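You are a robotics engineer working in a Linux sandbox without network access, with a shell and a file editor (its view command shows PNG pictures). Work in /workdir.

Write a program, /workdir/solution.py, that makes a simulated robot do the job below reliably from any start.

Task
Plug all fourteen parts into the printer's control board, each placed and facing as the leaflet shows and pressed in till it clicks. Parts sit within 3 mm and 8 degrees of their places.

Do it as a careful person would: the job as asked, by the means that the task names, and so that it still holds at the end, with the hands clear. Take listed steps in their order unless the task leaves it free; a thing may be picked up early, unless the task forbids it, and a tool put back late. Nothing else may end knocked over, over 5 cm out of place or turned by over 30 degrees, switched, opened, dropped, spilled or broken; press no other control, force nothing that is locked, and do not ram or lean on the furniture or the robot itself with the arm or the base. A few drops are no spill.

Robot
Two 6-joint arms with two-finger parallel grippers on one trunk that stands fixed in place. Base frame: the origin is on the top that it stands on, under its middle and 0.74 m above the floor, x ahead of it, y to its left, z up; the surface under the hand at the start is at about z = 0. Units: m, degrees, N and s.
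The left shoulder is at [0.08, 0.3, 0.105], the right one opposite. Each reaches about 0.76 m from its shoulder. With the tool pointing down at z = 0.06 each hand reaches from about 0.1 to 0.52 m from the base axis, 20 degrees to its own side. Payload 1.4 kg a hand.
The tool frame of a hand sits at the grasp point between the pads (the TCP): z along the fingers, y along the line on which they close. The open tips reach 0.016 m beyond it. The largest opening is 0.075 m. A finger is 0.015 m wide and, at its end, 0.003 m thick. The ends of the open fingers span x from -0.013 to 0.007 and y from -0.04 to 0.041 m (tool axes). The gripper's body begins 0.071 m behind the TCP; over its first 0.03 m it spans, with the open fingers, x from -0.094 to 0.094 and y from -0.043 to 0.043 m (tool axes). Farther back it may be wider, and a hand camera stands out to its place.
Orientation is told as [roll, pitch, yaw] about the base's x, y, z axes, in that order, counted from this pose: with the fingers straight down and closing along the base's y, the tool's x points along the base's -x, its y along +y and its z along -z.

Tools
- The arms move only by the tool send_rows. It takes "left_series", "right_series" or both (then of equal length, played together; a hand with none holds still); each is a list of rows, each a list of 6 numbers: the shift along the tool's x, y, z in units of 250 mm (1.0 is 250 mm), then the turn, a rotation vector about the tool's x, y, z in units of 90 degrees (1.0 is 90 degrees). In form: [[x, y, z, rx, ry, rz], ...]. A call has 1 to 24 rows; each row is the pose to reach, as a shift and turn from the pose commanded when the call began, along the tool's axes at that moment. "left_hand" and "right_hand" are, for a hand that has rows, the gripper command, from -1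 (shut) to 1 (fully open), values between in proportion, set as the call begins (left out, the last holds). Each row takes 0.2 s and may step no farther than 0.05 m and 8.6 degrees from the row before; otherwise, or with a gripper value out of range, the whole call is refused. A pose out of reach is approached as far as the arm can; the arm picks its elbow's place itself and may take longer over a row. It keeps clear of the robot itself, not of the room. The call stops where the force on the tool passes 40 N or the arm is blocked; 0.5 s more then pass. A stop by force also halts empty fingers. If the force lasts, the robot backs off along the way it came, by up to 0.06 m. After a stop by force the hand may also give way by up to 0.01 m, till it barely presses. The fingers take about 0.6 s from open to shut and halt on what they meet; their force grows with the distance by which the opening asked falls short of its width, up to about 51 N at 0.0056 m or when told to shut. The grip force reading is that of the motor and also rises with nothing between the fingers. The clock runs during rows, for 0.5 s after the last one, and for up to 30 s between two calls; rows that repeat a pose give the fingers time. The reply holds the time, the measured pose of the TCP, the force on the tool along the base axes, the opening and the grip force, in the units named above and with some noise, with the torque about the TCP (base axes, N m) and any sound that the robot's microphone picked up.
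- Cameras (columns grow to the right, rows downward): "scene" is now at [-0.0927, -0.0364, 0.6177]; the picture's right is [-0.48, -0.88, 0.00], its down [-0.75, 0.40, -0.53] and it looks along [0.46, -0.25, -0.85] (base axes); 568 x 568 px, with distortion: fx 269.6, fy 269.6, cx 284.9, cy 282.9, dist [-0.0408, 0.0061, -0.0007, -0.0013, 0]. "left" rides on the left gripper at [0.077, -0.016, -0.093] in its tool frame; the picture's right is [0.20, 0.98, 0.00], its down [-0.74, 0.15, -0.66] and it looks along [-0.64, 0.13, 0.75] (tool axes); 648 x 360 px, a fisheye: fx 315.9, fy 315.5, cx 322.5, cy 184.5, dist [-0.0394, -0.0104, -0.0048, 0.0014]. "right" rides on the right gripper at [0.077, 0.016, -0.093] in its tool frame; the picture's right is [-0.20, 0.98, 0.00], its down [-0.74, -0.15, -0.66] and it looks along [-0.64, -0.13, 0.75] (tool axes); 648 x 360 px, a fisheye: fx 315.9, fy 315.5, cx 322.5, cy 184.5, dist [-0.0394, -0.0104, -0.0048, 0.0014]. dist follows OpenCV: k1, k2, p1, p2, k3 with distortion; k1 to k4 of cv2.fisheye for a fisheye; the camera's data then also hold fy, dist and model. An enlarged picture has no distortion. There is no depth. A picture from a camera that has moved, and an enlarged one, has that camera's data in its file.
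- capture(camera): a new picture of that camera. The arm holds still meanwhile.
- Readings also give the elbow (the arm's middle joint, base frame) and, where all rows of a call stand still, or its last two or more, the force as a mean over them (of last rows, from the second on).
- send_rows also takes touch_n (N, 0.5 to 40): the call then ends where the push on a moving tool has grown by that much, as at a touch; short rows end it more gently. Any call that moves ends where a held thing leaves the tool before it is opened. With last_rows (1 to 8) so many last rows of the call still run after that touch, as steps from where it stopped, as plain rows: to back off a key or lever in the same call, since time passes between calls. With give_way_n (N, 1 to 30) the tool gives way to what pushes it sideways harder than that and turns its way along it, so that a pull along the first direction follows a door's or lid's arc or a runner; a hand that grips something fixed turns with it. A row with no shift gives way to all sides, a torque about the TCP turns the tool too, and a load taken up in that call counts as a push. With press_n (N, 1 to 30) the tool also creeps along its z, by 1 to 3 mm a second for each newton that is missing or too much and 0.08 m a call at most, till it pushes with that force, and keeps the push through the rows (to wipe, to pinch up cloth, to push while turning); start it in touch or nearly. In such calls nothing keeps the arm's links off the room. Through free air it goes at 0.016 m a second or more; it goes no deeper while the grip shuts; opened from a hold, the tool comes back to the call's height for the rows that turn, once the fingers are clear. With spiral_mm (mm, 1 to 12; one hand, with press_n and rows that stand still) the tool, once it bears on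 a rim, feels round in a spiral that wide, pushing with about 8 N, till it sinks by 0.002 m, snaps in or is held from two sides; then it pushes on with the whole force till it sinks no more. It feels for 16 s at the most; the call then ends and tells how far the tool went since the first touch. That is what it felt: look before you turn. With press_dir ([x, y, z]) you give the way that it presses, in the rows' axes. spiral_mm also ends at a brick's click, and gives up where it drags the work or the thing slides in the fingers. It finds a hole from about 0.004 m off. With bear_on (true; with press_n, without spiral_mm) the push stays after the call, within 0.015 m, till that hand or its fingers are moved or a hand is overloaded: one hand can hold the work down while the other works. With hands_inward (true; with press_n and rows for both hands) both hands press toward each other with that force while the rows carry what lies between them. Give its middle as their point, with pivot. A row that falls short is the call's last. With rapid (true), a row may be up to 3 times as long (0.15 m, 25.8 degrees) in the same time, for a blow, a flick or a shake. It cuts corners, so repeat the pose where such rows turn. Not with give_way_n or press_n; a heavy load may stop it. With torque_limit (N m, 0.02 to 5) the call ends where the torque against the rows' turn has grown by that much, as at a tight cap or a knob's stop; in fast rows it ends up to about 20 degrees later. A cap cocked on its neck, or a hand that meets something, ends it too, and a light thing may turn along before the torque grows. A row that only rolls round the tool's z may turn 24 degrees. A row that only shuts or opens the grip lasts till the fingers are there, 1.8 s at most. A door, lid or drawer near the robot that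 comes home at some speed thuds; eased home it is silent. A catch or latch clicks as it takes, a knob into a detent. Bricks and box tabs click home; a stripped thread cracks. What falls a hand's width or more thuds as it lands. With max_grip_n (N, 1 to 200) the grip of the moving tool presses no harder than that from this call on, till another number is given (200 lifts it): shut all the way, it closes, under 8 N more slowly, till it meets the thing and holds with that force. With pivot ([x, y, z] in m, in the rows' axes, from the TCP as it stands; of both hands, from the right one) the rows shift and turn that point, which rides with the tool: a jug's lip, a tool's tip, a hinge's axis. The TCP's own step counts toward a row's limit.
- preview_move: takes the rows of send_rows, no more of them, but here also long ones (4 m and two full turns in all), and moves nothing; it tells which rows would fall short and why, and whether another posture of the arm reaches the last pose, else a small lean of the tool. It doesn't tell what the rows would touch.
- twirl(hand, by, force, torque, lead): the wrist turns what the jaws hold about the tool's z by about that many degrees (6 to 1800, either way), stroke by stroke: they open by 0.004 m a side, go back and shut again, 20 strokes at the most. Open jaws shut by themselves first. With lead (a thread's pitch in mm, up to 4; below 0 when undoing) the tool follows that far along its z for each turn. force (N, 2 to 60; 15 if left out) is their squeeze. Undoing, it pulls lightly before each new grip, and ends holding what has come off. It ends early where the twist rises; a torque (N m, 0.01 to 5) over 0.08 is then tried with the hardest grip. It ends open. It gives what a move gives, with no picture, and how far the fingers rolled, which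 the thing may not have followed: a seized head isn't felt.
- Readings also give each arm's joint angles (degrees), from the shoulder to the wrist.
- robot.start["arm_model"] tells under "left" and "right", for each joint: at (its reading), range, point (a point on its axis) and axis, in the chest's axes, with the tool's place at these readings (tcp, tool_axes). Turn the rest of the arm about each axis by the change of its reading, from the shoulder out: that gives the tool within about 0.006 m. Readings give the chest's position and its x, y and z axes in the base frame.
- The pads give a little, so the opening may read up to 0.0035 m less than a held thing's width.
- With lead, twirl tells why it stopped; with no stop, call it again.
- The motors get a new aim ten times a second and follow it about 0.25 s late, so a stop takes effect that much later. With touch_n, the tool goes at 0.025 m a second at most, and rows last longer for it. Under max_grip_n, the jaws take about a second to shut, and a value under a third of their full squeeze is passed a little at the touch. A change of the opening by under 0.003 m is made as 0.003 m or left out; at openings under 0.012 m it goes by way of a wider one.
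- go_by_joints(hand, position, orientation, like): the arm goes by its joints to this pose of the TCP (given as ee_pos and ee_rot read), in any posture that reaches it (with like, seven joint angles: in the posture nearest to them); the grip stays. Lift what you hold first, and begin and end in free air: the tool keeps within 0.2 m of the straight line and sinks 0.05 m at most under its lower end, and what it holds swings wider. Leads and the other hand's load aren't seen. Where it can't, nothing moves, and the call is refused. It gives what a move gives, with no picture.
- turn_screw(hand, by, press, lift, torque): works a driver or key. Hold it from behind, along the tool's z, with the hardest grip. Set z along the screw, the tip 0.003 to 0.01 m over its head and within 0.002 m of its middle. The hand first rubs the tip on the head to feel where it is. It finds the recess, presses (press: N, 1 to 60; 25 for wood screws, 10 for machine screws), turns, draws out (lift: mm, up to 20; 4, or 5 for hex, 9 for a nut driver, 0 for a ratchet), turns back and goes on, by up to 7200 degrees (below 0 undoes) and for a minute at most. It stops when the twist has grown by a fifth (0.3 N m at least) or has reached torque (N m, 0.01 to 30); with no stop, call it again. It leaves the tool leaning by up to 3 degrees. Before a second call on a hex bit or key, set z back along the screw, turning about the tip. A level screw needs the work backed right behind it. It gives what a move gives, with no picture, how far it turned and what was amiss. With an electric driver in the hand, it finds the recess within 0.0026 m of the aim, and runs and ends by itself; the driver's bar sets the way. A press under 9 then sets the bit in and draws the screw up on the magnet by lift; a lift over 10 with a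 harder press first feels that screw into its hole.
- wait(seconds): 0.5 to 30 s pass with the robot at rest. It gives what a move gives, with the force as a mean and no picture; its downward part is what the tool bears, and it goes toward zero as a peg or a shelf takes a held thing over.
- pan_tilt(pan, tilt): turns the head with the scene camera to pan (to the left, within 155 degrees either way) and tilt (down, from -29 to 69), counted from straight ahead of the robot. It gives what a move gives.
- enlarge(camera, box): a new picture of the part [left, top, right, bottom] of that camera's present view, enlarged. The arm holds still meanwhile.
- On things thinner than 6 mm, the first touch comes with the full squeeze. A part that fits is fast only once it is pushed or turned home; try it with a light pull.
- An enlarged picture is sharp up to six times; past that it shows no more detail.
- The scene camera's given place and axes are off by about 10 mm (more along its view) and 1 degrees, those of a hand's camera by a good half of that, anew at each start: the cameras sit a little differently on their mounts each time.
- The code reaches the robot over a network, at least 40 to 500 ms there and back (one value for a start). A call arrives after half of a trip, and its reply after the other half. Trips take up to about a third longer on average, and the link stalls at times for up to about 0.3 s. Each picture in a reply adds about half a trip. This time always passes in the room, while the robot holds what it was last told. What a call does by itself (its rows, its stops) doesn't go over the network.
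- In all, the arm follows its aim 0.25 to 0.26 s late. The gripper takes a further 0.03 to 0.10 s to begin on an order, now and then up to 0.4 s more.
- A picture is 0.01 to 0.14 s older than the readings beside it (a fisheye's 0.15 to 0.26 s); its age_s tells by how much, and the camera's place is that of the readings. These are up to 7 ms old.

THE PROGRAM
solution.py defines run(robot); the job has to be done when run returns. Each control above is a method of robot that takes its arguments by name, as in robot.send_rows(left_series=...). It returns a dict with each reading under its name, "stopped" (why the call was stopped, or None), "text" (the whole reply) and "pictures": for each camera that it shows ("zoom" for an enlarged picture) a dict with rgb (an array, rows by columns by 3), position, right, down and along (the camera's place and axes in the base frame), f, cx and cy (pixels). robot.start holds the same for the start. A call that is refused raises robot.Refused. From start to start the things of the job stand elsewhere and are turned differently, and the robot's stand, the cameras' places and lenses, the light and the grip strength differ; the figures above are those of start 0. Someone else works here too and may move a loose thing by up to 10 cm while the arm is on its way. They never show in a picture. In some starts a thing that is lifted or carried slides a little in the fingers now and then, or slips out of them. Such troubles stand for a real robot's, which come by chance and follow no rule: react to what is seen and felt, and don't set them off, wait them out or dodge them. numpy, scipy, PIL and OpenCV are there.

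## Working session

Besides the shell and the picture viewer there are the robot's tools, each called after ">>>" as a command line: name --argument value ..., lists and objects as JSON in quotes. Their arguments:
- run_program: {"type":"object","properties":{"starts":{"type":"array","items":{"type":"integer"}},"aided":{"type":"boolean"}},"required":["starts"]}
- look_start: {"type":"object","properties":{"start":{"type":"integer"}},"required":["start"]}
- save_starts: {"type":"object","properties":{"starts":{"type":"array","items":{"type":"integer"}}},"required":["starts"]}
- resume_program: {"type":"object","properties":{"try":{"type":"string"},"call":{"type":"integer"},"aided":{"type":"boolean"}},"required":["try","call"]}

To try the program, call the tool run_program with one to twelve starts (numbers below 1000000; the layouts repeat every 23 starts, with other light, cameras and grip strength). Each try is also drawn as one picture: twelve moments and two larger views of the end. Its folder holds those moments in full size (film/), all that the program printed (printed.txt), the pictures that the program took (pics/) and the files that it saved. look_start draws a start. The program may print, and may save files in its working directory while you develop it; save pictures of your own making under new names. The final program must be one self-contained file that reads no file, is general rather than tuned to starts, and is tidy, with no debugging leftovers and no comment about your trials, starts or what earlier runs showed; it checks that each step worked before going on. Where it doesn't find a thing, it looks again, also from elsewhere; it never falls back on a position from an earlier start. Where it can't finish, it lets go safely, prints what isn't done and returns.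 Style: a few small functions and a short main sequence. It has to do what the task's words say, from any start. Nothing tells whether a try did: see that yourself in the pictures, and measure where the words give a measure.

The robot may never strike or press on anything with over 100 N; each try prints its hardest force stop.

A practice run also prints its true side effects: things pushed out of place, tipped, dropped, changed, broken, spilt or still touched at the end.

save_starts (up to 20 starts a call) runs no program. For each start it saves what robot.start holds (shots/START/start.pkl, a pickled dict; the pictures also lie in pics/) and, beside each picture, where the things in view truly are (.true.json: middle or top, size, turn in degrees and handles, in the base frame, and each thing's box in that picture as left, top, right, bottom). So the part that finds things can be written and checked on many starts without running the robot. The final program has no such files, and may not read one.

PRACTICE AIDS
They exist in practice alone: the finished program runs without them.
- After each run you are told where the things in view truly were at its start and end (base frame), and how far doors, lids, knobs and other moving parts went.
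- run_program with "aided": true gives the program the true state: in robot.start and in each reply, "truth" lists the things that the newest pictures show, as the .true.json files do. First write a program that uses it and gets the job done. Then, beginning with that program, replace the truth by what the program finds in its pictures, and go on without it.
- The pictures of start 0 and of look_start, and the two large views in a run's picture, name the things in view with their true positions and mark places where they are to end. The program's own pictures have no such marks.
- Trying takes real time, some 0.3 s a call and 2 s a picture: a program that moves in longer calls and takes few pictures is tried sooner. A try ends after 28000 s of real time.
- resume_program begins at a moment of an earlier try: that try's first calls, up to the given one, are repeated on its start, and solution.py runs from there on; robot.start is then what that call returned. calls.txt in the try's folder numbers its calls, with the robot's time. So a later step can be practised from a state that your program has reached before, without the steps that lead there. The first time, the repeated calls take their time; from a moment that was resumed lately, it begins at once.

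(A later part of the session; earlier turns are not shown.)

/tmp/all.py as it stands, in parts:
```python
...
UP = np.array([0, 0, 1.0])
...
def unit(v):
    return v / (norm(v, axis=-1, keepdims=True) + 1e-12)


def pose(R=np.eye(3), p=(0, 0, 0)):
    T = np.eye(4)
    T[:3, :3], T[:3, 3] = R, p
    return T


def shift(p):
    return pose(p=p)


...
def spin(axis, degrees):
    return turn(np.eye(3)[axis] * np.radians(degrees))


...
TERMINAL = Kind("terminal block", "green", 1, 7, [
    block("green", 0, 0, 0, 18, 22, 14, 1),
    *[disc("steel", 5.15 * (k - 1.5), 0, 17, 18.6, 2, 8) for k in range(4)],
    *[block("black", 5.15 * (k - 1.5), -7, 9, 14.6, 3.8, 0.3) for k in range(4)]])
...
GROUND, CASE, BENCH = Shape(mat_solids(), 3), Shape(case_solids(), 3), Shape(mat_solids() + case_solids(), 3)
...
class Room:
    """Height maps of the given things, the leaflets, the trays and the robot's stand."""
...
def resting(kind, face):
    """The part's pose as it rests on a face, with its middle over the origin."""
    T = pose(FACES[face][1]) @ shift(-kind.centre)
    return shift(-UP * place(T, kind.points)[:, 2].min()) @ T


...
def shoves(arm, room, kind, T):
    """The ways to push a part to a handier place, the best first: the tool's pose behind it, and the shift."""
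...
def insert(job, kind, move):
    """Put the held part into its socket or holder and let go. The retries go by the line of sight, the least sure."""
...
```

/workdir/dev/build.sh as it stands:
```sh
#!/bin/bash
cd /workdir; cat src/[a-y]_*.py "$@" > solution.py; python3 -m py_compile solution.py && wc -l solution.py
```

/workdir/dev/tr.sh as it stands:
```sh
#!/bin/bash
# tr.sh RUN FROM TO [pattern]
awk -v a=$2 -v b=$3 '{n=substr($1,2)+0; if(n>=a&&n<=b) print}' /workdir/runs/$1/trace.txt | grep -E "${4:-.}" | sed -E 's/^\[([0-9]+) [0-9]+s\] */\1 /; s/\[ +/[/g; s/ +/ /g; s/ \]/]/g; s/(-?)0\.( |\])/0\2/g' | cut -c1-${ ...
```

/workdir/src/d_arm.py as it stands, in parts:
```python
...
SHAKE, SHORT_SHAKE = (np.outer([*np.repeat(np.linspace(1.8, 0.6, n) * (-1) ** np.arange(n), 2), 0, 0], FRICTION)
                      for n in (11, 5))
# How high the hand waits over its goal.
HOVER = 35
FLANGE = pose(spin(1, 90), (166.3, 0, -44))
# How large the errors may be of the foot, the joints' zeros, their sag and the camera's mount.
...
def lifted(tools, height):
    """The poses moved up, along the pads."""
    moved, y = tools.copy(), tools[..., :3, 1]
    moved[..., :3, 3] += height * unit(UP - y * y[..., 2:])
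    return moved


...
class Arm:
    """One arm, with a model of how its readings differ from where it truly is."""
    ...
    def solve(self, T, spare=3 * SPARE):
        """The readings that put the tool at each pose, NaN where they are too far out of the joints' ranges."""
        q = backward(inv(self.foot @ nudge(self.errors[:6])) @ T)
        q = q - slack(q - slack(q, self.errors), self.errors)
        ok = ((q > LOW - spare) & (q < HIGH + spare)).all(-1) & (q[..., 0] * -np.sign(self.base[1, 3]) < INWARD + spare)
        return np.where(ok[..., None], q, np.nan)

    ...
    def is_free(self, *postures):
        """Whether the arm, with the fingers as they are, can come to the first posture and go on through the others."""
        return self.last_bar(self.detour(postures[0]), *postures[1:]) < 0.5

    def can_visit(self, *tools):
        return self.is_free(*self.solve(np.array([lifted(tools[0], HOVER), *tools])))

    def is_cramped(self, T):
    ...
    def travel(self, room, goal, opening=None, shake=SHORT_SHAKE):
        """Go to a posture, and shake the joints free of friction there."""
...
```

```bash
cd /workdir; grep -v "   text" runs/030_start15/trace.txt | grep -E "shove|look|plan|fingers|HITCH|=====|not free" | grep -v "fingers 38" | cut -c1-200 | head -70
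```

```text
[53 127s] ===== terminal block 1
[62 155s]    fingers 8 -> 8.1 miss [-0.7  0.  -2.9] shift [0.  0.1 0. ] F [0.0, -0.1, -0.3]
[63 155s]    not free [-115.    0.    8.   80.    0.    0.] [ 72.  12.  38.  73. -21.  64.] : row 21, 22 (row 21: arm meet robot's body; short by 0.032 m and 8.0 degrees; another posture of arm reache
[69 155s] shove terminal block [-145.4  119.5   14.3] by [-23.3  86.9   0. ] q [ 17. -12.  55.  68.  -2.  61.]
[77 182s]    shoved, miss [1.6 1.6 0.6]
[86 194s] HITCH the part isn't there
[86 194s] look terminal block odds 38 per 0.1 at [-169.7  185.4   19.6] moved [ -1.  -21.1   5.2] up [0.87, -0.04, 0.49] turned 134 rested [0. 0. 0.]
[103 236s] look terminal block odds 1267 per 2.6 at [-171.7  171.9    7.1] moved [ 0.2 -3.9 -5.9] up [-0.0, 1.0, 0.0] turned 63 rested [-0.  0.  0.] lead 131 in 2
[109 238s]    not free [ 90.  -7.  35.  75. -14.  48.] [ 77. -32.  60.  53.  -7.  47.] : row 22 (row 22: arm meet robot's body; short by 0.032 m and 0.0 degrees; no clear posture reaches last pose fro
[111 238s] plan 3s right LAY x lean 20 20 pad [ 0.   5.7 13.6] width 22.0 open 36.0 to [-56.9 244.7  15.1] q [59. -2. 47. 62.  9. 28.]
[117 248s]    fingers 44 -> 44.1 miss [ 0.4  2.4 36.3] shift [-0.4  0.1  0. ] F [-0.4, 1.1, -0.4]
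[118 251s] HITCH the fingers didn't get the part
[138 299s] look terminal block odds 786 per 1.8 at [-118.6  190.1    9.4] moved [ 1.1 -1.9 -4.7] up [-0.1, 0.08, -0.99] turned 143 rested [0. 0. 0.] lead 129 in 2
[144 302s] plan 2s right LAY x lean 31 40 pad [ 0.  -0.1  9.3] width 22.0 open 36.0 to [ -73.  -304.6   19.2] q [ 82. -22.  56.  59. -31. 112.]
[150 318s]    fingers 0 -> 21.2 miss [-0.8 -1.1  1. ] shift [-0.3  0.   0.3] F [-0.4, 1.1, 2.2]
[158 339s]    fingers 36 -> 36.2 miss [0.1 0.  4.4] shift [0.4 0.2 0. ] F [-0.9, 4.1, 1.0]
[168 354s] look terminal block odds 1255 per 2.5 at [ -68.7 -302.3   15.1] moved [-3.5 -2.2 -1.6] up [-0.0, 1.0, -0.0] turned 15 rested [ 0.1 -0.3 -0.5] lead 126 in 2
[171 356s] plan 1s right UP x lean 40 40 pad [ 0.   1.1 14.2] width 22.0 open 36.0 to [ -65.7 -219.8    9. ] q [-57.  26.   8.  59. -42.  97.]
[177 372s]    fingers 0 -> 21.5 miss [-0.1  1.3  2.1] shift [ 0.5 -1.1  0.1] F [1.1, -0.1, 0.3]
[184 390s]    fingers 36 -> 36.2 miss [0.2 0.7 2.3] shift [-0.1 -1.7  0.5] F [0.0, 2.9, 0.2]
[195 407s] look terminal block odds 852 per 2.0 at [ -67.1 -218.6   17.3] moved [-3.1  1.6 -0.9] up [0.0, -0.0, 1.0] turned 10 rested [ 0.6 -0.3 -2.5] lead 181 in 2
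[197 409s] plan 1s right PLUG y lean 0 0 pad [ 0.  -0.1 16.3] width 14.2 open 28.2 to [-46.1  72.   23.5] q [-70.  15.  17.  56.  -2.  37.]
[203 424s]    fingers 0 -> 13.0 miss [ 0.3 -0.3 -0.1] shift [0.3 0.1 0. ] F [-1.2, 0.7, -0.9]
[221 475s]    fingers 28 -> 28.1 miss [-0.1 -0.4  1.5] shift [ 0.  -0.2  0. ] F [-1.8, -0.4, -0.7]
[226 481s] ===== terminal block 2
[232 486s]    not free [ 63. -13.  40.  73.  19. -60.] [  91.   -8.   37.   81.    4. -106.] : row 9 (row 9: arm meet robot's body; short by 0.002 m and 7.0 degrees; another posture of arm reaches las
[241 503s] look terminal block odds 1222 per 2.5 at [-171.6  171.6    7.1] moved [ 0.1 -0.4  0. ] up [0.0, 1.0, -0.0] turned 1 rested [-0.2  0.  -0.4] lead 169 in 3
[247 504s] plan 2s right LAY x lean 0 0 pad [ 0.  -1.1  6.3] width 22.0 open 36.0 to [-15.7 240.   15.1] q [ 67. -21.  56.  54.  -0.  38.]
[253 516s]    fingers 44 -> 43.5 miss [-0.4 -0.8 15.7] shift [-0.3 -0.  -0. ] F [0.7, -0.5, 2.3]
[254 519s] HITCH the fingers didn't get the part
[269 558s]    not free [ 46.   8.  35.  77.  27. -51.] [  91.   -8.   38.   81.    4. -106.] : row 7, 8, 9, 10, 11, 12, 13, 14, 15, 16 (row 7: arm meet robot's body; short by 0.002 m and 8.0 degrees; 
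[278 575s] look terminal block odds 1204 per 2.5 at [-171.5  171.7    7.1] moved [ 0.1  0.2 -0. ] up [0.0, 1.0, -0.0] turned 0 rested [-0.5  0.1 -0.9] lead 180 in 3
[284 577s] plan 1s right LAY x lean 25 25 pad [ 0.   0.3 12.4] width 22.0 open 36.0 to [-15.7 240.   15.1] q [57.  5. 45. 62. 11. 25.]
[290 585s]    fingers 44 -> 43.5 miss [ 0.2  1.8 37.5] shift [-0.4  0.1 -0. ] F [1.0, 0.6, -1.4]
[291 588s] HITCH the fingers didn't get the part
[302 605s]    not free [-115.   -0.    8.   80.   -0.    0.] [33.  6. 40. 76. 15. 54.] : row 21 (row 21: arm meet robot's body; short by 0.004 m and 1.0 degrees; no clear posture reaches last pose fro
[312 641s] look terminal block odds 1215 per 2.4 at [-171.2  172.6    7.1] moved [0.3 0.8 0. ] up [0.0, 1.0, 0.0] turned 1 rested [0.5 0.3 0.9] lead 105 in 2
[318 643s] plan 1s right LAY x lean 0 0 pad [ 0.  -1.1  9.3] width 22.0 open 36.0 to [-15.7 240.   15.1] q [ 68. -21.  56.  54.  -0.  39.]
[324 656s]    fingers 44 -> 43.5 miss [ 0.4 -1.2 34.3] shift [-0.4 -0.  -0.4] F [-0.1, -0.3, 2.6]
[325 659s] HITCH the fingers didn't get the part
[337 673s]    not free [-115.    1.    8.   80.    0.   -0.] [24.  0. 46. 74. 18. 59.] : row 21 (row 21: arm meet robot's body; short by 0.011 m and 2.0 degrees; no clear posture reaches last pose fro
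[344 700s]    not free [ 45.   9.  34.  78.  27. -51.] [  91.   -8.   37.   81.    4. -106.] : row 7, 8, 9, 10, 11, 12, 13, 14, 15, 16 (row 7: arm meet robot's body; short by 0.002 m and 8.0 degrees; 
[353 718s] look terminal block odds 1214 per 2.5 at [-171.8  171.8    7.1] moved [-0.6 -0.7 -0. ] up [0.0, 1.0, 0.0] turned 1 rested [-0.5  0.1 -0.9] lead 172 in 3
[359 719s] plan 2s right LAY x lean 25 25 pad [ 0.   0.3 12.4] width 22.0 open 36.0 to [-15.7 240.   15.1] q [57.  5. 45. 62. 11. 25.]
[365 727s]    fingers 44 -> 43.5 miss [-0.   2.3 37.9] shift [-0.4  0.2  0. ] F [-0.2, 0.4, 0.9]
[366 730s] HITCH the fingers didn't get the part
[383 773s]    not free [ 45.   8.  34.  78.  27. -51.] [  91.   -8.   37.   81.    4. -106.] : row 9, 10, 11, 12, 13, 14, 15, 16 (row 9: arm meet robot's body; short by 0.002 m and 8.0 degrees; anothe
[392 791s] look terminal block odds 1215 per 2.5 at [-171.7  171.6    7.1] moved [ 0.1 -0.2 -0. ] up [0.0, 1.0, 0.0] turned 0 rested [-0.4  0.  -0.7] lead 174 in 3
[398 792s]    not free [ 91.  -7.  37.  73. -14.  48.] [ 77. -32.  60.  53.  -7.  47.] : row 22 (row 22: arm meet robot's body; short by 0.034 m and 0.0 degrees; no clear posture reaches last pose fro
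[400 792s] plan 2s right LAY x lean 25 25 pad [ 0.   0.3 12.4] width 22.0 open 36.0 to [-15.7 240.   15.1] q [57.  5. 45. 62. 11. 25.]
[401 795s]    fingers 8 -> 7.0 miss [ 1.1  1.1 28.5] shift [-0.   0.   0.1] F [0.3, 0.6, -0.6]
[402 795s]    not free [ 91.  -7.  37.  73. -14.  48.] [63. -7. 45. 50. -0. 50.] : row 21, 22, 23 (row 21: arm meet robot's body; short by 0.018 m and 0.0 degrees; another posture of arm reaches last 
[441 795s] shove terminal block [-171.7  171.6    7.1] by [43.3 25.   0. ] q [75. -8. 49. 67. -5. 77.]
[448 820s]    shoved, miss [0.9 1.5 0.9]
[457 833s] look terminal block odds 1128 per 2.3 at [-127.2  198.2    7.1] moved [ 1.1  1.6 -0. ] up [0.0, 1.0, -0.0] turned 1 rested [0.  0.2 0.8] lead 132 in 2
[463 835s] plan 2s right LAY x lean 0 0 pad [ 0.  -1.1  9.3] width 22.0 open 36.0 to [-15.7 240.   15.1] q [ 59. -10.  48.  50.  -0.  29.]
[470 854s]    fingers 0 -> 20.9 miss [ 0.1 -0.8  0.2] shift [-0.2  0.3  0.1] F [0.2, 1.6, 0.7]
[477 870s]    fingers 36 -> 36.0 miss [-1.  -1.4  2. ] shift [-0.2 -1.5  0.3] F [0.3, 0.2, 1.4]
[486 882s] look terminal block odds 1179 per 2.4 at [-25.8 239.1  15.1] moved [-0.8 -0.9  0. ] up [-0.0, 1.0, -0.0] turned 1 rested [ 0.6 -0.4 -1.2] lead 85 in 2
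[489 885s] plan 1s right UP x lean 40 45 pad [0.  0.7 9.9] width 22.0 open 36.0 to [-25.3 239.8   8.5] q [ 85.  -4.  59.  29. -40. -95.]
[496 906s]    fingers 0 -> 21.2 miss [ 0.6 -1.9  2.2] shift [-0.2  0.3  0.1] F [-0.6, 0.8, 0.4]
[504 926s]    fingers 36 -> 36.0 miss [0.7 1.5 3.7] shift [0.8 0.6 0.4] F [-0.4, 1.0, 2.1]
[515 942s] look terminal block odds 1073 per 2.3 at [-22.9 243.4  17.3] moved [ 1.7  3.2 -0.5] up [0.0, -0.0, 1.0] turned 5 rested [ 1.3 -0.2 -1.8] lead 361 in 2
[517 945s] plan 1s right PLUG y lean 0 0 pad [-3.  -0.1 16.3] width 14.2 open 28.2 to [-46.1  26.   23.5] q [ 57.   4.  30.  54.  -0. -62.]
[523 960s]    fingers 0 -> 13.3 miss [-0.5 -0.3 -0.3] shift [ 0.   0.1 -0. ] F [0.5, 0.4, -0.5]
[540 1001s]    fingers 28 -> 28.1 miss [ 0.5 -1.   1.4] shift [-0.1 -0.4  0.1] F [1.0, 0.5, 0.0]
```

```bash
cd /workdir; W=260 dev/tr.sh 030_start15 104 119; W=260 dev/tr.sh 030_start15 246 254;  sed -n '110,119p;246,254p' runs/030_start15/calls.txt | cut -c1-260
```

```text
104 fingers 38 -> 38.0 miss [1.6 1.6 0.6] shift [0 -0.5 -0.1] F [-0.7, -0.6, -1.4]
109 not free [90 -7. 35. 75. -14. 48.] [77. -32. 60 53. -7. 47.] : row 22 (row 22: arm meet robot's body; short by 0.032 m and 0.0 degrees; no clear posture reaches last pose from here; it does w
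111 plan 3s right LAY x lean 20 20 pad [0 5.7 13.6] width 22.0 open 36.0 to [-56.9 244.7 15.1] q [59. -2. 47. 62. 9. 28.]
117 fingers 44 -> 44.1 miss [0.4 2.4 36.3] shift [-0.4 0.1 0] F [-0.4, 1.1, -0.4]
118 HITCH the fingers didn't get the part
247 plan 2s right LAY x lean 0 0 pad [0 -1.1 6.3] width 22.0 open 36.0 to [-15.7 240 15.1] q [67. -21. 56. 54. 0 38.]
253 fingers 44 -> 43.5 miss [-0.4 -0.8 15.7] shift [-0.3 0 0] F [0.7, -0.5, 2.3]
254 HITCH the fingers didn't get the part
110 241.9 s preview_move
111 242.1 s preview_move
112 242.2 s preview_move
113 244.7 s send_rows
114 245.5 s send_rows
115 246.3 s send_rows
116 247.2 s send_rows
117 248.7 s send_rows
118 251.9 s send_rows
119 252.1 s preview_move
246 505.9 s preview_move
247 506.0 s preview_move
248 506.2 s preview_move
249 511.6 s send_rows
250 513.3 s send_rows
251 514.9 s send_rows
252 515.8 s send_rows
253 516.6 s send_rows
254 519.4 s send_rows
```

```bash
cd /workdir; grep -E "^\[(11[2-8]|24[89]|25[0-4]) " runs/030_start15/trace.txt | cut -c1-330; cat dev/tr.sh
```

```text
[117 248s]    fingers 44 -> 44.1 miss [ 0.4  2.4 36.3] shift [-0.4  0.1  0. ] F [-0.4, 1.1, -0.4]
[118 251s] HITCH the fingers didn't get the part
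[253 516s]    fingers 44 -> 43.5 miss [-0.4 -0.8 15.7] shift [-0.3 -0.  -0. ] F [0.7, -0.5, 2.3]
[254 519s] HITCH the fingers didn't get the part
#!/bin/bash
# tr.sh RUN FROM TO [pattern]
awk -v a=$2 -v b=$3 '{n=substr($1,2)+0; if(n>=a&&n<=b) print}' /workdir/runs/$1/trace.txt | grep -E "${4:-.}" | sed -E 's/^\[([0-9]+) [0-9]+s\] */\1 /; s/\[ +/[/g; s/ +/ /g; s/ \]/]/g; s/(-?)0\.( |\])/0\2/g' | cut -c1-${W:-150}
```

```bash
cd /workdir; cat > /tmp/e.py <<'EOF'
import sys; sys.path.insert(0,'/workdir/dev'); from sub import *
sub(D, """    def can_visit(self, *tools):
        return self.is_free(*self.solve(np.array([lifted(tools[0], HOVER), *tools])))
""", '''    def can_visit(self, tool, *onward):
        """Whether the tool can come down to a pose, with room to stray toward the arm's foot, and go on from there."""
        astray = shift(STRAY * unit((self.foot - tool)[:3, 3] * (1 - UP))) @ tool
        return self.is_free(*self.solve(np.array([lifted(tool, HOVER), astray, tool, *onward])))
''')
sub(D, """# How high the hand waits over its goal.
HOVER = 35
""", """# How high the hand waits over its goal, and how far it may stray on the way down.
HOVER, STRAY = 35, 7
""")
EOF
python3 /tmp/e.py; cat > dev/x11.py <<'EOF'
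def run(robot):
    global STRAY
    o = np.array([258., -350, 0]); arm = Arm(robot, 'right', o); room = Room(o, [(GROUND, np.eye(4)), (CASE, np.eye(4))]); out = []
    arm.travel(room, np.radians([-115, 0, 8, 80, 0, 0]), 8, SHAKE)
    for at, yaw in (((112, -248), 86), ((144, -253), 18), ((113, -232), -128), ((105, -255), 30), ((120, -300), 30)):
        T = pose(spin(2, yaw), np.r_[at, 0] - o) @ resting(TERMINAL, 2); ways = shoves(arm, room, TERMINAL, T)
        for STRAY in (0, 7):
            print(at, len(ways), STRAY, ''.join('.x'[not arm.can_visit(tool, way @ tool)] for tool, way in ways[:70]))
EOF
dev/build.sh dev/x11.py
```

```text
1642 solution.py
```

>>> run_program --starts '[1]'

```text
start 1: the program ran to its end; ended at 52 s after 703 calls; force stops 0; side effects: none; picture: runs/031_start1/film.png
truly, at the start (base frame, m): stepper driver middle [0.288, -0.04, 0.016], turned 102.0 degrees; stepper driver middle [0.3, -0.095, 0.018], turned -168.0 degrees; stepper driver middle [0.237, -0.153, 0.016], turned 165.0 degrees; stepper driver middle [0.241, -0.482, 0.016], turned 24.0 degrees; stepper driver middle [0.271, -0.156, 0.02], turned 99.0 degrees; red blade fuse middle [0.43, -0.168, 0.011], turned -112.0 degrees; blue blade fuse middle [0.374, -0.085, 0.011], turned -145.0 degrees; yellow blade fuse middle [0.404, -0.324, 0.011], turned 43.0 degrees; terminal block middle [0.112, -0.248, 0.007], turned 86.0 degrees; terminal block middle [0.211, -0.074, 0.015], turned -122.0 degrees; heater relay middle [0.279, -0.559, 0.016], turned -125.0 degrees; wireless card middle [0.268, -0.52, 0.027], turned -90.0 degrees; firmware stick middle [0.213, -0.52, 0.031], turned -90.0 degrees; board fan middle [0.268, -0.605, 0.02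], turned -90.0 degrees; drop off tray middle [0.458, 0.27, 0.03], turned -90.0 degrees; electronics board middle [0.298, -0.35, 0.01], turned -90.0 degrees
truly, at the end (base frame, m): stepper driver middle [0.288, -0.04, 0.016], turned 102.0 degrees; stepper driver middle [0.3, -0.095, 0.018], turned -168.0 degrees; stepper driver middle [0.237, -0.153, 0.016], turned 165.0 degrees; stepper driver middle [0.241, -0.482, 0.016], turned 24.0 degrees; stepper driver middle [0.271, -0.156, 0.02], turned 99.0 degrees; red blade fuse middle [0.43, -0.168, 0.011], turned -112.0 degrees; blue blade fuse middle [0.374, -0.085, 0.011], turned -145.0 degrees; yellow blade fuse middle [0.404, -0.324, 0.011], turned 43.0 degrees; terminal block middle [0.112, -0.248, 0.007], turned 86.0 degrees; terminal block middle [0.211, -0.074, 0.015], turned -122.0 degrees; heater relay middle [0.279, -0.559, 0.016], turned -125.0 degrees; wireless card middle [0.268, -0.52, 0.027], turned -90.0 degrees; firmware stick middle [0.213, -0.52, 0.031], turned -90.0 degrees; board fan middle [0.268, -0.605, 0.02], turned -90.0 degrees; drop off tray middle [0.458, 0.27, 0.03], turned -90.0 degrees; control board case middle [0.258, -0.35, 0.023], turned -90.0 degrees
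(112, -248) 264 0 .....x....x...x...x....x....xx.xxx.x.xxxxxxxxxxxx...x...xxxx..xx...xxx
(112, -248) 264 7 .....x....x...x...xx..xx..x.xx.xxxxxxxxxxxxxxxxxx..xx..xxxxx..xx...xxx
(144, -253) 124 0 ...........................................x..........................
(144, -253) 124 7 ..x.....x.x.....x....x.......xx.x.....x....x.......xx..x......xx......
(113, -232) 495 0 ....xxx.xxxxxxxxxxx......xx......xxxxx.....xx....xxxxxxxxxxxxxxxxxxxxx
(113, -232) 495 7 ....xxxxxxxxxxxxxxxx.....xx.x....xxxxx.x...xx..x.xxxxxxxxxxxxxxxxxxxxx
(105, -255) 168 0 .xx.xxxxx.xx.x.xxxxxxxxxxxxxxxxxx.xx.x.xxxxxxxxxxxxxxxxxxxxxxxxxxxxxxx
(105, -255) 168 7 .xx.xxxxx.xxxx.xxxxxxxxxxxxxxxxxx.xxxx.xxxxxxxxxxxxxxxxxxxxxxxxxxxxxxx
(120, -300) 114 0 ......x.x.xxxx.......xxxxx..x.xx.......xx..x....x....xx..xxxxxxx.x...x
(120, -300) 114 7 .xx...x.x.xxxx....x..xxxxxx.x.xx...x...xx..xx..xx....xx.xxxxxxxx.x...x
```

```bash
cd /workdir; dev/build.sh dev/hooks.py; rm -rf old/src_v032; cp -r src old/src_v032
```

```text
1834 solution.py
```

>>> run_program --starts '[13,17,18,19,1,3,15,6]'

```text
start 13: the program ran to its end; ended at 2660 s after 1193 calls; force stops 0; side effects: none; picture: runs/032_start13/film.png
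truly, at the start (base frame, m): stepper driver middle [0.165, -0.038, 0.016], turned -172.0 degrees; stepper driver middle [0.409, -0.044, 0.016], turned -77.0 degrees; stepper driver middle [0.42, -0.201, 0.016], turned 110.0 degrees; stepper driver middle [0.43, -0.365, 0.016], turned 146.0 degrees; stepper driver middle [0.408, -0.243, 0.016], turned 72.0 degrees; red blade fuse middle [0.297, -0.2, 0.011], turned 54.0 degrees; blue blade fuse middle [0.235, -0.006, 0.003], turned -32.0 degrees; yellow blade fuse middle [0.292, -0.138, 0.012], turned 115.0 degrees; terminal block middle [0.13, -0.092, 0.007], turned 97.0 degrees; terminal block middle [0.169, -0.147, 0.015], turned -180.0 degrees; heater relay middle [0.361, -0.41, 0.016], turned 46.0 degrees; wireless card middle [0.268, -0.52, 0.027], turned -90.0 degrees; firmware stick middle [0.213, -0.52, 0.031], turned -90.0 degrees; board fan middle [0.268, -0.605, 0.02], turned -90.0 degrees; drop off tray middle [0.458, 0.27, 0.03], turned -90.0 degrees; electronics board middle [0.298, -0.35, 0.01], turned -90.0 degrees
truly, at the end (base frame, m): stepper driver middle [0.3, -0.394, 0.035], turned -90.0 degrees; stepper driver middle [0.3, -0.364, 0.035], turned -90.0 degrees; stepper driver middle [0.3, -0.304, 0.035], turned -89.0 degrees; stepper driver middle [0.3, -0.274, 0.035], turned -90.0 degrees; stepper driver middle [0.3, -0.334, 0.035], turned -90.0 degrees; red blade fuse middle [0.255, -0.272, 0.033], turned 91.0 degrees; blue blade fuse middle [0.255, -0.308, 0.033], turned 91.0 degrees; yellow blade fuse middle [0.255, -0.344, 0.033], turned 91.0 degrees; terminal block middle [0.211, -0.324, 0.033], turned -90.0 degrees; terminal block middle [0.211, -0.278, 0.033], turned -90.0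 degrees; heater relay middle [0.3, -0.431, 0.038], turned 90.0 degrees; wireless card middle [0.211, -0.372, 0.04], turned -89.0 degrees; firmware stick middle [0.211, -0.422, 0.044], turned -90.0 degrees; board fan middle [0.255, -0.406, 0.038], turned -90.0 degrees; drop off tray middle [0.458, 0.27, 0.03], turned -90.0 degrees; control board case middle [0.258, -0.35, 0.023], turned -90.0 degrees
14 of 14 parts clicked home.
step5+(105:part has slid in f) step3+ step1+ step3+ step2+ heat2+ red3+ blue3+ yell3+ boar1+ term3+ term3+ wire1+ firm1+ | sim 2660 real 2383 s

start 17: the program ran to its end; ended at 3175 s after 1323 calls; force stops 1, the hardest at 49 N; side effects: none; picture: runs/032_start17/film.png
truly, at the start (base frame, m): stepper driver middle [0.44, 0.001, 0.016], turned -71.0 degrees; stepper driver middle [0.359, -0.07, 0.02], turned 173.0 degrees; stepper driver middle [0.477, -0.084, 0.016], turned -123.0 degrees; stepper driver middle [0.438, -0.411, 0.016], turned 18.0 degrees; stepper driver middle [0.481, -0.183, 0.016], turned 52.0 degrees; red blade fuse middle [0.442, -0.282, 0.011], turned 89.0 degrees; blue blade fuse middle [0.312, 0.018, 0.011], turned 46.0 degrees; yellow blade fuse middle [0.417, -0.075, 0.011], turned 84.0 degrees; terminal block middle [0.281, -0.113, 0.015], turned -17.0 degrees; terminal block middle [0.214, -0.127, 0.015], turned -55.0 degrees; heater relay middle [0.422, -0.202, 0.016], turned 178.0 degrees; wireless card middle [0.318, -0.47, 0.027], turned -90.0 degrees; firmware stick middle [0.263, -0.47, 0.031], turned -90.0 degrees; board fan middle [0.318, -0.555, 0.02], turned -90.0 degrees; electronics board middle [0.348, -0.3, 0.01], turned -90.0 degrees; control board case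 middle [0.308, -0.3, 0.023], turned -90.0 degrees
truly, at the end (base frame, m): stepper driver middle [0.35, -0.344, 0.035], turned -90.0 degrees; stepper driver middle [0.35, -0.284, 0.035], turned -91.0 degrees; stepper driver middle [0.35, -0.314, 0.035], turned -90.0 degrees; stepper driver middle [0.35, -0.254, 0.035], turned -90.0 degrees; stepper driver middle [0.35, -0.224, 0.035], turned -91.0 degrees; red blade fuse middle [0.305, -0.222, 0.033], turned 89.0 degrees; blue blade fuse middle [0.305, -0.258, 0.033], turned 90.0 degrees; yellow blade fuse middle [0.305, -0.294, 0.033], turned 89.0 degrees; terminal block middle [0.261, -0.274, 0.033], turned -91.0 degrees; terminal block middle [0.261, -0.228, 0.033], turned -91.0 degrees; heater relay middle [0.35, -0.381, 0.038], turned -90.0 degrees; wireless card middle [0.261, -0.322, 0.04], turned -90.0 degrees; firmware stick middle [0.261, -0.372, 0.044], turned -90.0 degrees; board fan middle [0.305, -0.356, 0.038], turned -90.0 degrees; drop off tray middle [0.508, 0.32, 0.03], turned -90.0 degrees; control board case middle [0.308, -0.3, 0.023], turned -90.0 degrees
14 of 14 parts clicked home.
step3+ step3+ step3+ step2+ step3+ heat4+(555:stopped in row 3 () red3+ blue3+ yell3+ boar1+ term5+ term3+ wire1+ firm1+ | sim 3175 real 2658 s

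start 18: the program ran to its end; ended at 3085 s after 1671 calls; force stops 0; side effects: none; picture: runs/032_start18/film.png
truly, at the start (base frame, m): stepper driver middle [0.209, -0.028, 0.016], turned -48.0 degrees; stepper driver middle [0.282, -0.043, 0.016], turned -162.0 degrees; stepper driver middle [0.249, -0.126, 0.02], turned 172.0 degrees; stepper driver middle [0.404, -0.156, 0.016], turned -130.0 degrees; stepper driver middle [0.423, -0.365, 0.016], turned 109.0 degrees; red blade fuse middle [0.293, -0.161, 0.012], turned -94.0 degrees; blue blade fuse middle [0.383, -0.111, 0.011], turned 173.0 degrees; yellow blade fuse middle [0.418, -0.215, 0.011], turned -154.0 degrees; terminal block middle [0.224, -0.19, 0.015], turned -120.0 degrees; terminal block middle [0.168, -0.196, 0.015], turned 72.0 degrees; heater relay middle [0.422, -0.249, 0.016], turned -138.0 degrees; wireless card middle [0.268, -0.52, 0.027], turned -90.0 degrees; firmware stick middle [0.213, -0.52, 0.031], turned -90.0 degrees; board fan middle [0.268, -0.605, 0.02], turned -90.0 degrees; drop off tray middle [0.458, 0.27, 0.03], turned -90.0 degrees; electronics board middle [0.298, -0.35, 0.01], turned -90.0 degrees
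truly, at the end (base frame, m): stepper driver middle [0.3, -0.394, 0.035], turned -90.0 degrees; stepper driver middle [0.3, -0.364, 0.035], turned -90.0 degrees; stepper driver middle [0.3, -0.334, 0.035], turned -89.0 degrees; stepper driver middle [0.3, -0.304, 0.035], turned -91.0 degrees; stepper driver middle [0.3, -0.274, 0.035], turned -90.0 degrees; red blade fuse middle [0.255, -0.272, 0.033], turned 90.0 degrees; blue blade fuse middle [0.255, -0.308, 0.033], turned 90.0 degrees; yellow blade fuse middle [0.255, -0.344, 0.033], turned 90.0 degrees; terminal block middle [0.211, -0.278, 0.033], turned -90.0 degrees; terminal block middle [0.211, -0.324, 0.033], turned -90.0 degrees; heater relay middle [0.3, -0.431, 0.038], turned 90.0 degrees; wireless card middle [0.211, -0.372, 0.04], turned -90.0 degrees; firmware stick middle [0.211, -0.422, 0.045], turned -90.0 degrees; board fan middle [0.255, -0.406, 0.038], turned -90.0 degrees; drop off tray middle [0.458, 0.27, 0.03], turned -90.0 degrees; control board case middle [0.258, -0.35, 0.023], turned -90.0 degrees
14 of 14 parts clicked home.
step3+ step8+ step1+ step10+ step2+ heat7+ red2+ blue3+ yell2+ boar1+ term2+ term4--+(1537:part doesn't go in) wire1+ firm1+ | sim 3085 real 2706 s

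start 19: the program ran to its end; ended at 107 s after 46 calls; force stops 0; side effects: none; picture: runs/032_start19/film.png
truly, at the start (base frame, m): stepper driver middle [0.298, -0.007, 0.011], turned 116.0 degrees; stepper driver middle [0.36, -0.038, 0.016], turned 118.0 degrees; stepper driver middle [0.404, -0.296, 0.016], turned 29.0 degrees; stepper driver middle [0.39, -0.176, 0.016], turned 17.0 degrees; stepper driver middle [0.403, -0.344, 0.016], turned -23.0 degrees; red blade fuse middle [0.41, -0.248, 0.011], turned 83.0 degrees; blue blade fuse middle [0.296, -0.065, 0.012], turned 127.0 degrees; yellow blade fuse middle [0.43, -0.182, 0.011], turned -128.0 degrees; terminal block middle [0.15, -0.139, 0.012], turned 0.0 degrees; terminal block middle [0.166, -0.07, 0.015], turned -160.0 degrees; heater relay middle [0.393, -0.546, 0.016], turned -141.0 degrees; wireless card middle [0.268, -0.52, 0.027], turned -90.0 degrees; firmware stick middle [0.213, -0.52, 0.031], turned -90.0 degrees; board fan middle [0.268, -0.605, 0.02], turned -90.0 degrees; drop off tray middle [0.458, 0.27, 0.03], turned -90.0 degrees; electronics board middle [0.298, -0.35, 0.01], turned -90.0 degrees
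truly, at the end (base frame, m): stepper driver middle [0.298, -0.007, 0.011], turned 116.0 degrees; stepper driver middle [0.36, -0.038, 0.016], turned 118.0 degrees; stepper driver middle [0.404, -0.296, 0.016], turned 29.0 degrees; stepper driver middle [0.39, -0.176, 0.016], turned 17.0 degrees; stepper driver middle [0.403, -0.344, 0.016], turned -23.0 degrees; red blade fuse middle [0.41, -0.248, 0.011], turned 83.0 degrees; blue blade fuse middle [0.296, -0.065, 0.012], turned 127.0 degrees; yellow blade fuse middle [0.43, -0.182, 0.011], turned -128.0 degrees; terminal block middle [0.15, -0.139, 0.012], turned 0.0 degrees; terminal block middle [0.166, -0.07, 0.015], turned -160.0 degrees; heater relay middle [0.393, -0.546, 0.016], turned -141.0 degrees; wireless card middle [0.268, -0.52, 0.027], turned -90.0 degrees; firmware stick middle [0.213, -0.52, 0.031], turned -90.0 degrees; board fan middle [0.268, -0.605, 0.02], turned -90.0 degrees; electronics board middle [0.298, -0.35, 0.01], turned -90.0 degrees; control board case middle [0.258, -0.35, 0.023], turned -90.0 degrees
Stopped: the hand's camera doesn't find the board
0 of 14 parts clicked home.
Not plugged in: stepper driver, stepper driver, stepper driver, stepper driver, stepper driver, heater relay, red fuse, blue fuse, yellow fuse, board fan, terminal block, terminal block, wireless card, firmware stick
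 | sim 107 real 83 s

start 1: the program ran to its end; ended at 2340 s after 1174 calls; force stops 0; side effects: none; picture: runs/032_start1/film.png
truly, at the start (base frame, m): stepper driver middle [0.288, -0.04, 0.016], turned 102.0 degrees; stepper driver middle [0.3, -0.095, 0.018], turned -168.0 degrees; stepper driver middle [0.237, -0.153, 0.016], turned 165.0 degrees; stepper driver middle [0.241, -0.482, 0.016], turned 24.0 degrees; stepper driver middle [0.271, -0.156, 0.02], turned 99.0 degrees; red blade fuse middle [0.43, -0.168, 0.011], turned -112.0 degrees; blue blade fuse middle [0.374, -0.085, 0.011], turned -145.0 degrees; yellow blade fuse middle [0.404, -0.324, 0.011], turned 43.0 degrees; terminal block middle [0.112, -0.248, 0.007], turned 86.0 degrees; terminal block middle [0.211, -0.074, 0.015], turned -122.0 degrees; heater relay middle [0.279, -0.559, 0.016], turned -125.0 degrees; wireless card middle [0.268, -0.52, 0.027], turned -90.0 degrees; firmware stick middle [0.213, -0.52, 0.031], turned -90.0 degrees; board fan middle [0.268, -0.605, 0.02], turned -90.0 degrees; drop off tray middle [0.458, 0.27, 0.03], turned -90.0 degrees; electronics board middle [0.298, -0.35, 0.01], turned -90.0 degrees
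truly, at the end (base frame, m): stepper driver middle [0.3, -0.394, 0.035], turned -90.0 degrees; stepper driver middle [0.3, -0.364, 0.035], turned -90.0 degrees; stepper driver middle [0.3, -0.304, 0.035], turned -90.0 degrees; stepper driver middle [0.3, -0.334, 0.035], turned -90.0 degrees; stepper driver middle [0.3, -0.274, 0.035], turned -90.0 degrees; red blade fuse middle [0.255, -0.272, 0.033], turned 89.0 degrees; blue blade fuse middle [0.255, -0.308, 0.033], turned 90.0 degrees; yellow blade fuse middle [0.255, -0.344, 0.033], turned 89.0 degrees; terminal block middle [0.211, -0.278, 0.033], turned -91.0 degrees; terminal block middle [0.211, -0.324, 0.033], turned -91.0 degrees; heater relay middle [0.3, -0.431, 0.038], turned -90.0 degrees; wireless card middle [0.211, -0.372, 0.04], turned -90.0 degrees; firmware stick middle [0.211, -0.422, 0.044], turned -90.0 degrees; board fan middle [0.255, -0.406, 0.038], turned -90.0 degrees; drop off tray middle [0.458, 0.27, 0.03], turned -90.0 degrees; control board case middle [0.258, -0.35, 0.023], turned -90.0 degrees
14 of 14 parts clicked home.
step2+ step2+ step3+(208:fingers didn't get) step2+ step2+(382:part isn't there) heat2+ red3+ blue2+ yell3+ boar1-T+ term3SS+ term3+ wire1+ firm1+ | sim 2340 real 2194 s

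start 3: the program ran to its end; ended at 3242 s after 1521 calls; force stops 0; side effects: none; picture: runs/032_start3/film.png
truly, at the start (base frame, m): stepper driver middle [0.179, 0.155, 0.016], turned 116.0 degrees; stepper driver middle [0.389, 0.143, 0.016], turned -101.0 degrees; stepper driver middle [0.406, -0.09, 0.016], turned -141.0 degrees; stepper driver middle [0.42, 0.021, 0.016], turned 60.0 degrees; stepper driver middle [0.373, -0.151, 0.016], turned -140.0 degrees; red blade fuse middle [0.361, -0.068, 0.011], turned -12.0 degrees; blue blade fuse middle [0.301, 0.136, 0.011], turned -167.0 degrees; yellow blade fuse middle [0.28, -0.022, 0.011], turned -18.0 degrees; terminal block middle [0.118, -0.187, 0.007], turned 36.0 degrees; terminal block middle [0.144, -0.253, 0.007], turned 18.0 degrees; heater relay middle [0.372, -0.289, 0.016], turned -47.0 degrees; wireless card middle [0.268, -0.32, 0.027], turned -90.0 degrees; firmware stick middle [0.213, -0.32, 0.031], turned -90.0 degrees; board fan middle [0.268, -0.405, 0.02], turned -90.0 degrees; site model leaflet middle [0.572, -0.375, 0.133], turned -90.0 degrees; drop off tray middle [0.458, 0.47, 0.03], turned -90.0 degrees
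truly, at the end (base frame, m): stepper driver middle [0.301, -0.194, 0.035], turned -90.0 degrees; stepper driver middle [0.301, -0.164, 0.035], turned -91.0 degrees; stepper driver middle [0.301, -0.104, 0.035], turned -90.0 degrees; stepper driver middle [0.301, -0.134, 0.035], turned -90.0 degrees; stepper driver middle [0.301, -0.074, 0.035], turned -90.0 degrees; red blade fuse middle [0.256, -0.072, 0.033], turned 90.0 degrees; blue blade fuse middle [0.256, -0.108, 0.033], turned 90.0 degrees; yellow blade fuse middle [0.256, -0.144, 0.033], turned 90.0 degrees; terminal block middle [0.212, -0.078, 0.033], turned -91.0 degrees; terminal block middle [0.212, -0.124, 0.033], turned -91.0 degrees; heater relay middle [0.301, -0.231, 0.038], turned -90.0 degrees; wireless card middle [0.212, -0.172, 0.04], turned -90.0 degrees; firmware stick middle [0.212, -0.222, 0.044], turned -90.0 degrees; board fan middle [0.256, -0.206, 0.038], turned -90.0 degrees; drop off tray middle [0.458, 0.47, 0.03], turned -90.0 degrees; control board leaflet middle [0.567, 0.066, 0.133], turned -89.0 degrees
14 of 14 parts clicked home.
step2+ step5-+ step3+ step2+ step3+ heat2+ red3+ blue3+ yell6+(925:part doesn't go in;1002:part doesn't go in) boar1+ term3+ term4S+(1302:part isn't there) wire1+ firm1+ | sim 3242 real 2850 s

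start 15: the program ran to its end; ended at 2884 s after 1428 calls; force stops 0; side effects: none; picture: runs/032_start15/film.png
truly, at the start (base frame, m): stepper driver middle [0.357, -0.059, 0.02], turned -8.0 degrees; stepper driver middle [0.208, -0.061, 0.016], turned 42.0 degrees; stepper driver middle [0.409, -0.23, 0.016], turned -2.0 degrees; stepper driver middle [0.365, -0.289, 0.016], turned -1.0 degrees; stepper driver middle [0.406, -0.502, 0.016], turned 175.0 degrees; red blade fuse middle [0.374, -0.137, 0.011], turned 149.0 degrees; blue blade fuse middle [0.293, -0.013, 0.007], turned 96.0 degrees; yellow blade fuse middle [0.295, -0.203, 0.011], turned -41.0 degrees; terminal block middle [0.14, -0.159, 0.01], turned -115.0 degrees; terminal block middle [0.113, -0.232, 0.007], turned -128.0 degrees; heater relay middle [0.423, -0.427, 0.016], turned -56.0 degrees; wireless card middle [0.268, -0.52, 0.027], turned -90.0 degrees; firmware stick middle [0.213, -0.52, 0.031], turned -90.0 degrees; board fan middle [0.268, -0.605, 0.02], turned -90.0 degrees; drop off tray middle [0.458, 0.27, 0.03], turned -90.0 degrees; electronics board middle [0.298, -0.35, 0.01], turned -90.0 degrees
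truly, at the end (base frame, m): stepper driver middle [0.299, -0.395, 0.035], turned -89.0 degrees; stepper driver middle [0.299, -0.305, 0.035], turned -90.0 degrees; stepper driver middle [0.299, -0.335, 0.035], turned -90.0 degrees; stepper driver middle [0.298, -0.275, 0.035], turned -90.0 degrees; stepper driver middle [0.299, -0.365, 0.035], turned -89.0 degrees; red blade fuse middle [0.253, -0.273, 0.033], turned 91.0 degrees; blue blade fuse middle [0.254, -0.309, 0.033], turned 91.0 degrees; yellow blade fuse middle [0.254, -0.345, 0.033], turned 90.0 degrees; terminal block middle [0.21, -0.325, 0.033], turned -89.0 degrees; terminal block middle [0.209, -0.279, 0.033], turned -90.0 degrees; heater relay middle [0.299, -0.432, 0.038], turned 91.0 degrees; wireless card middle [0.21, -0.373, 0.04], turned -89.0 degrees; firmware stick middle [0.21, -0.423, 0.044], turned -90.0 degrees; board fan middle [0.254, -0.407, 0.038], turned -90.0 degrees; drop off tray middle [0.458, 0.27, 0.03], turned -90.0 degrees; control board case middle [0.257, -0.351, 0.023], turned -90.0 degrees
14 of 14 parts clicked home.
step3+ step4+(163:fingers can't get ) step3+ step6+(366:fingers can't get ;385:fingers can't get ;405:fingers can't get ) step2-+ heat3+ red3+ blue5+(867:fingers didn't get;896:part has slid in f) yell3+ boar1+ term3S+ term4+(1239:fingers didn't get) wire1+ firm1+ | sim 2884 real 2651 s

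start 6: the program ran to its end; ended at 4054 s after 1826 calls; force stops 0; side effects: none; picture: runs/032_start6/film.png
truly, at the start (base frame, m): stepper driver middle [0.338, -0.094, 0.022], turned -71.0 degrees; stepper driver middle [0.248, -0.007, 0.008], turned -23.0 degrees; stepper driver middle [0.4, -0.286, 0.016], turned -155.0 degrees; stepper driver middle [0.325, -0.13, 0.022], turned 80.0 degrees; stepper driver middle [0.362, -0.408, 0.016], turned -120.0 degrees; red blade fuse middle [0.408, -0.176, 0.011], turned 156.0 degrees; blue blade fuse middle [0.395, -0.105, 0.011], turned 93.0 degrees; yellow blade fuse middle [0.403, -0.342, 0.011], turned -120.0 degrees; terminal block middle [0.134, -0.14, 0.007], turned -116.0 degrees; heater relay middle [0.361, -0.538, 0.016], turned -118.0 degrees; wireless card middle [0.268, -0.52, 0.027], turned -90.0 degrees; firmware stick middle [0.213, -0.52, 0.031], turned -90.0 degrees; board fan middle [0.268, -0.605, 0.02], turned -90.0 degrees; drop off tray middle [0.458, 0.27, 0.03], turned -90.0 degrees; electronics board middle [0.298, -0.35, 0.01], turned -90.0 degrees; control board case middle [0.258, -0.35, 0.023], turned -90.0 degrees
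truly, at the end (base frame, m): stepper driver middle [0.301, -0.364, 0.035], turned -90.0 degrees; stepper driver middle [0.301, -0.394, 0.035], turned -90.0 degrees; stepper driver middle [0.301, -0.274, 0.035], turned -90.0 degrees; stepper driver middle [0.301, -0.334, 0.035], turned -90.0 degrees; stepper driver middle [0.301, -0.304, 0.035], turned -90.0 degrees; red blade fuse middle [0.256, -0.272, 0.033], turned 90.0 degrees; blue blade fuse middle [0.256, -0.308, 0.033], turned 90.0 degrees; yellow blade fuse middle [0.256, -0.344, 0.033], turned 90.0 degrees; terminal block middle [0.212, -0.324, 0.033], turned -90.0 degrees; terminal block middle [0.212, -0.278, 0.033], turned -91.0 degrees; heater relay middle [0.301, -0.431, 0.038], turned -90.0 degrees; wireless card middle [0.212, -0.372, 0.04], turned -90.0 degrees; firmware stick middle [0.212, -0.422, 0.044], turned -90.0 degrees; board fan middle [0.256, -0.406, 0.038], turned -90.0 degrees; drop off tray middle [0.458, 0.27, 0.03], turned -90.0 degrees; control board case middle [0.259, -0.35, 0.023], turned -90.0 degrees
14 of 14 parts clicked home.
step9+ step5+ step3+ step3-+ step3+ heat2+ red3+ blue3-+ yell3+ boar1+ term3S+(1382:part isn't there;1398:part isn't there) term4S+(1676:part doesn't go in) wire1+ firm1-+ | sim 4053 real 3495 s
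```

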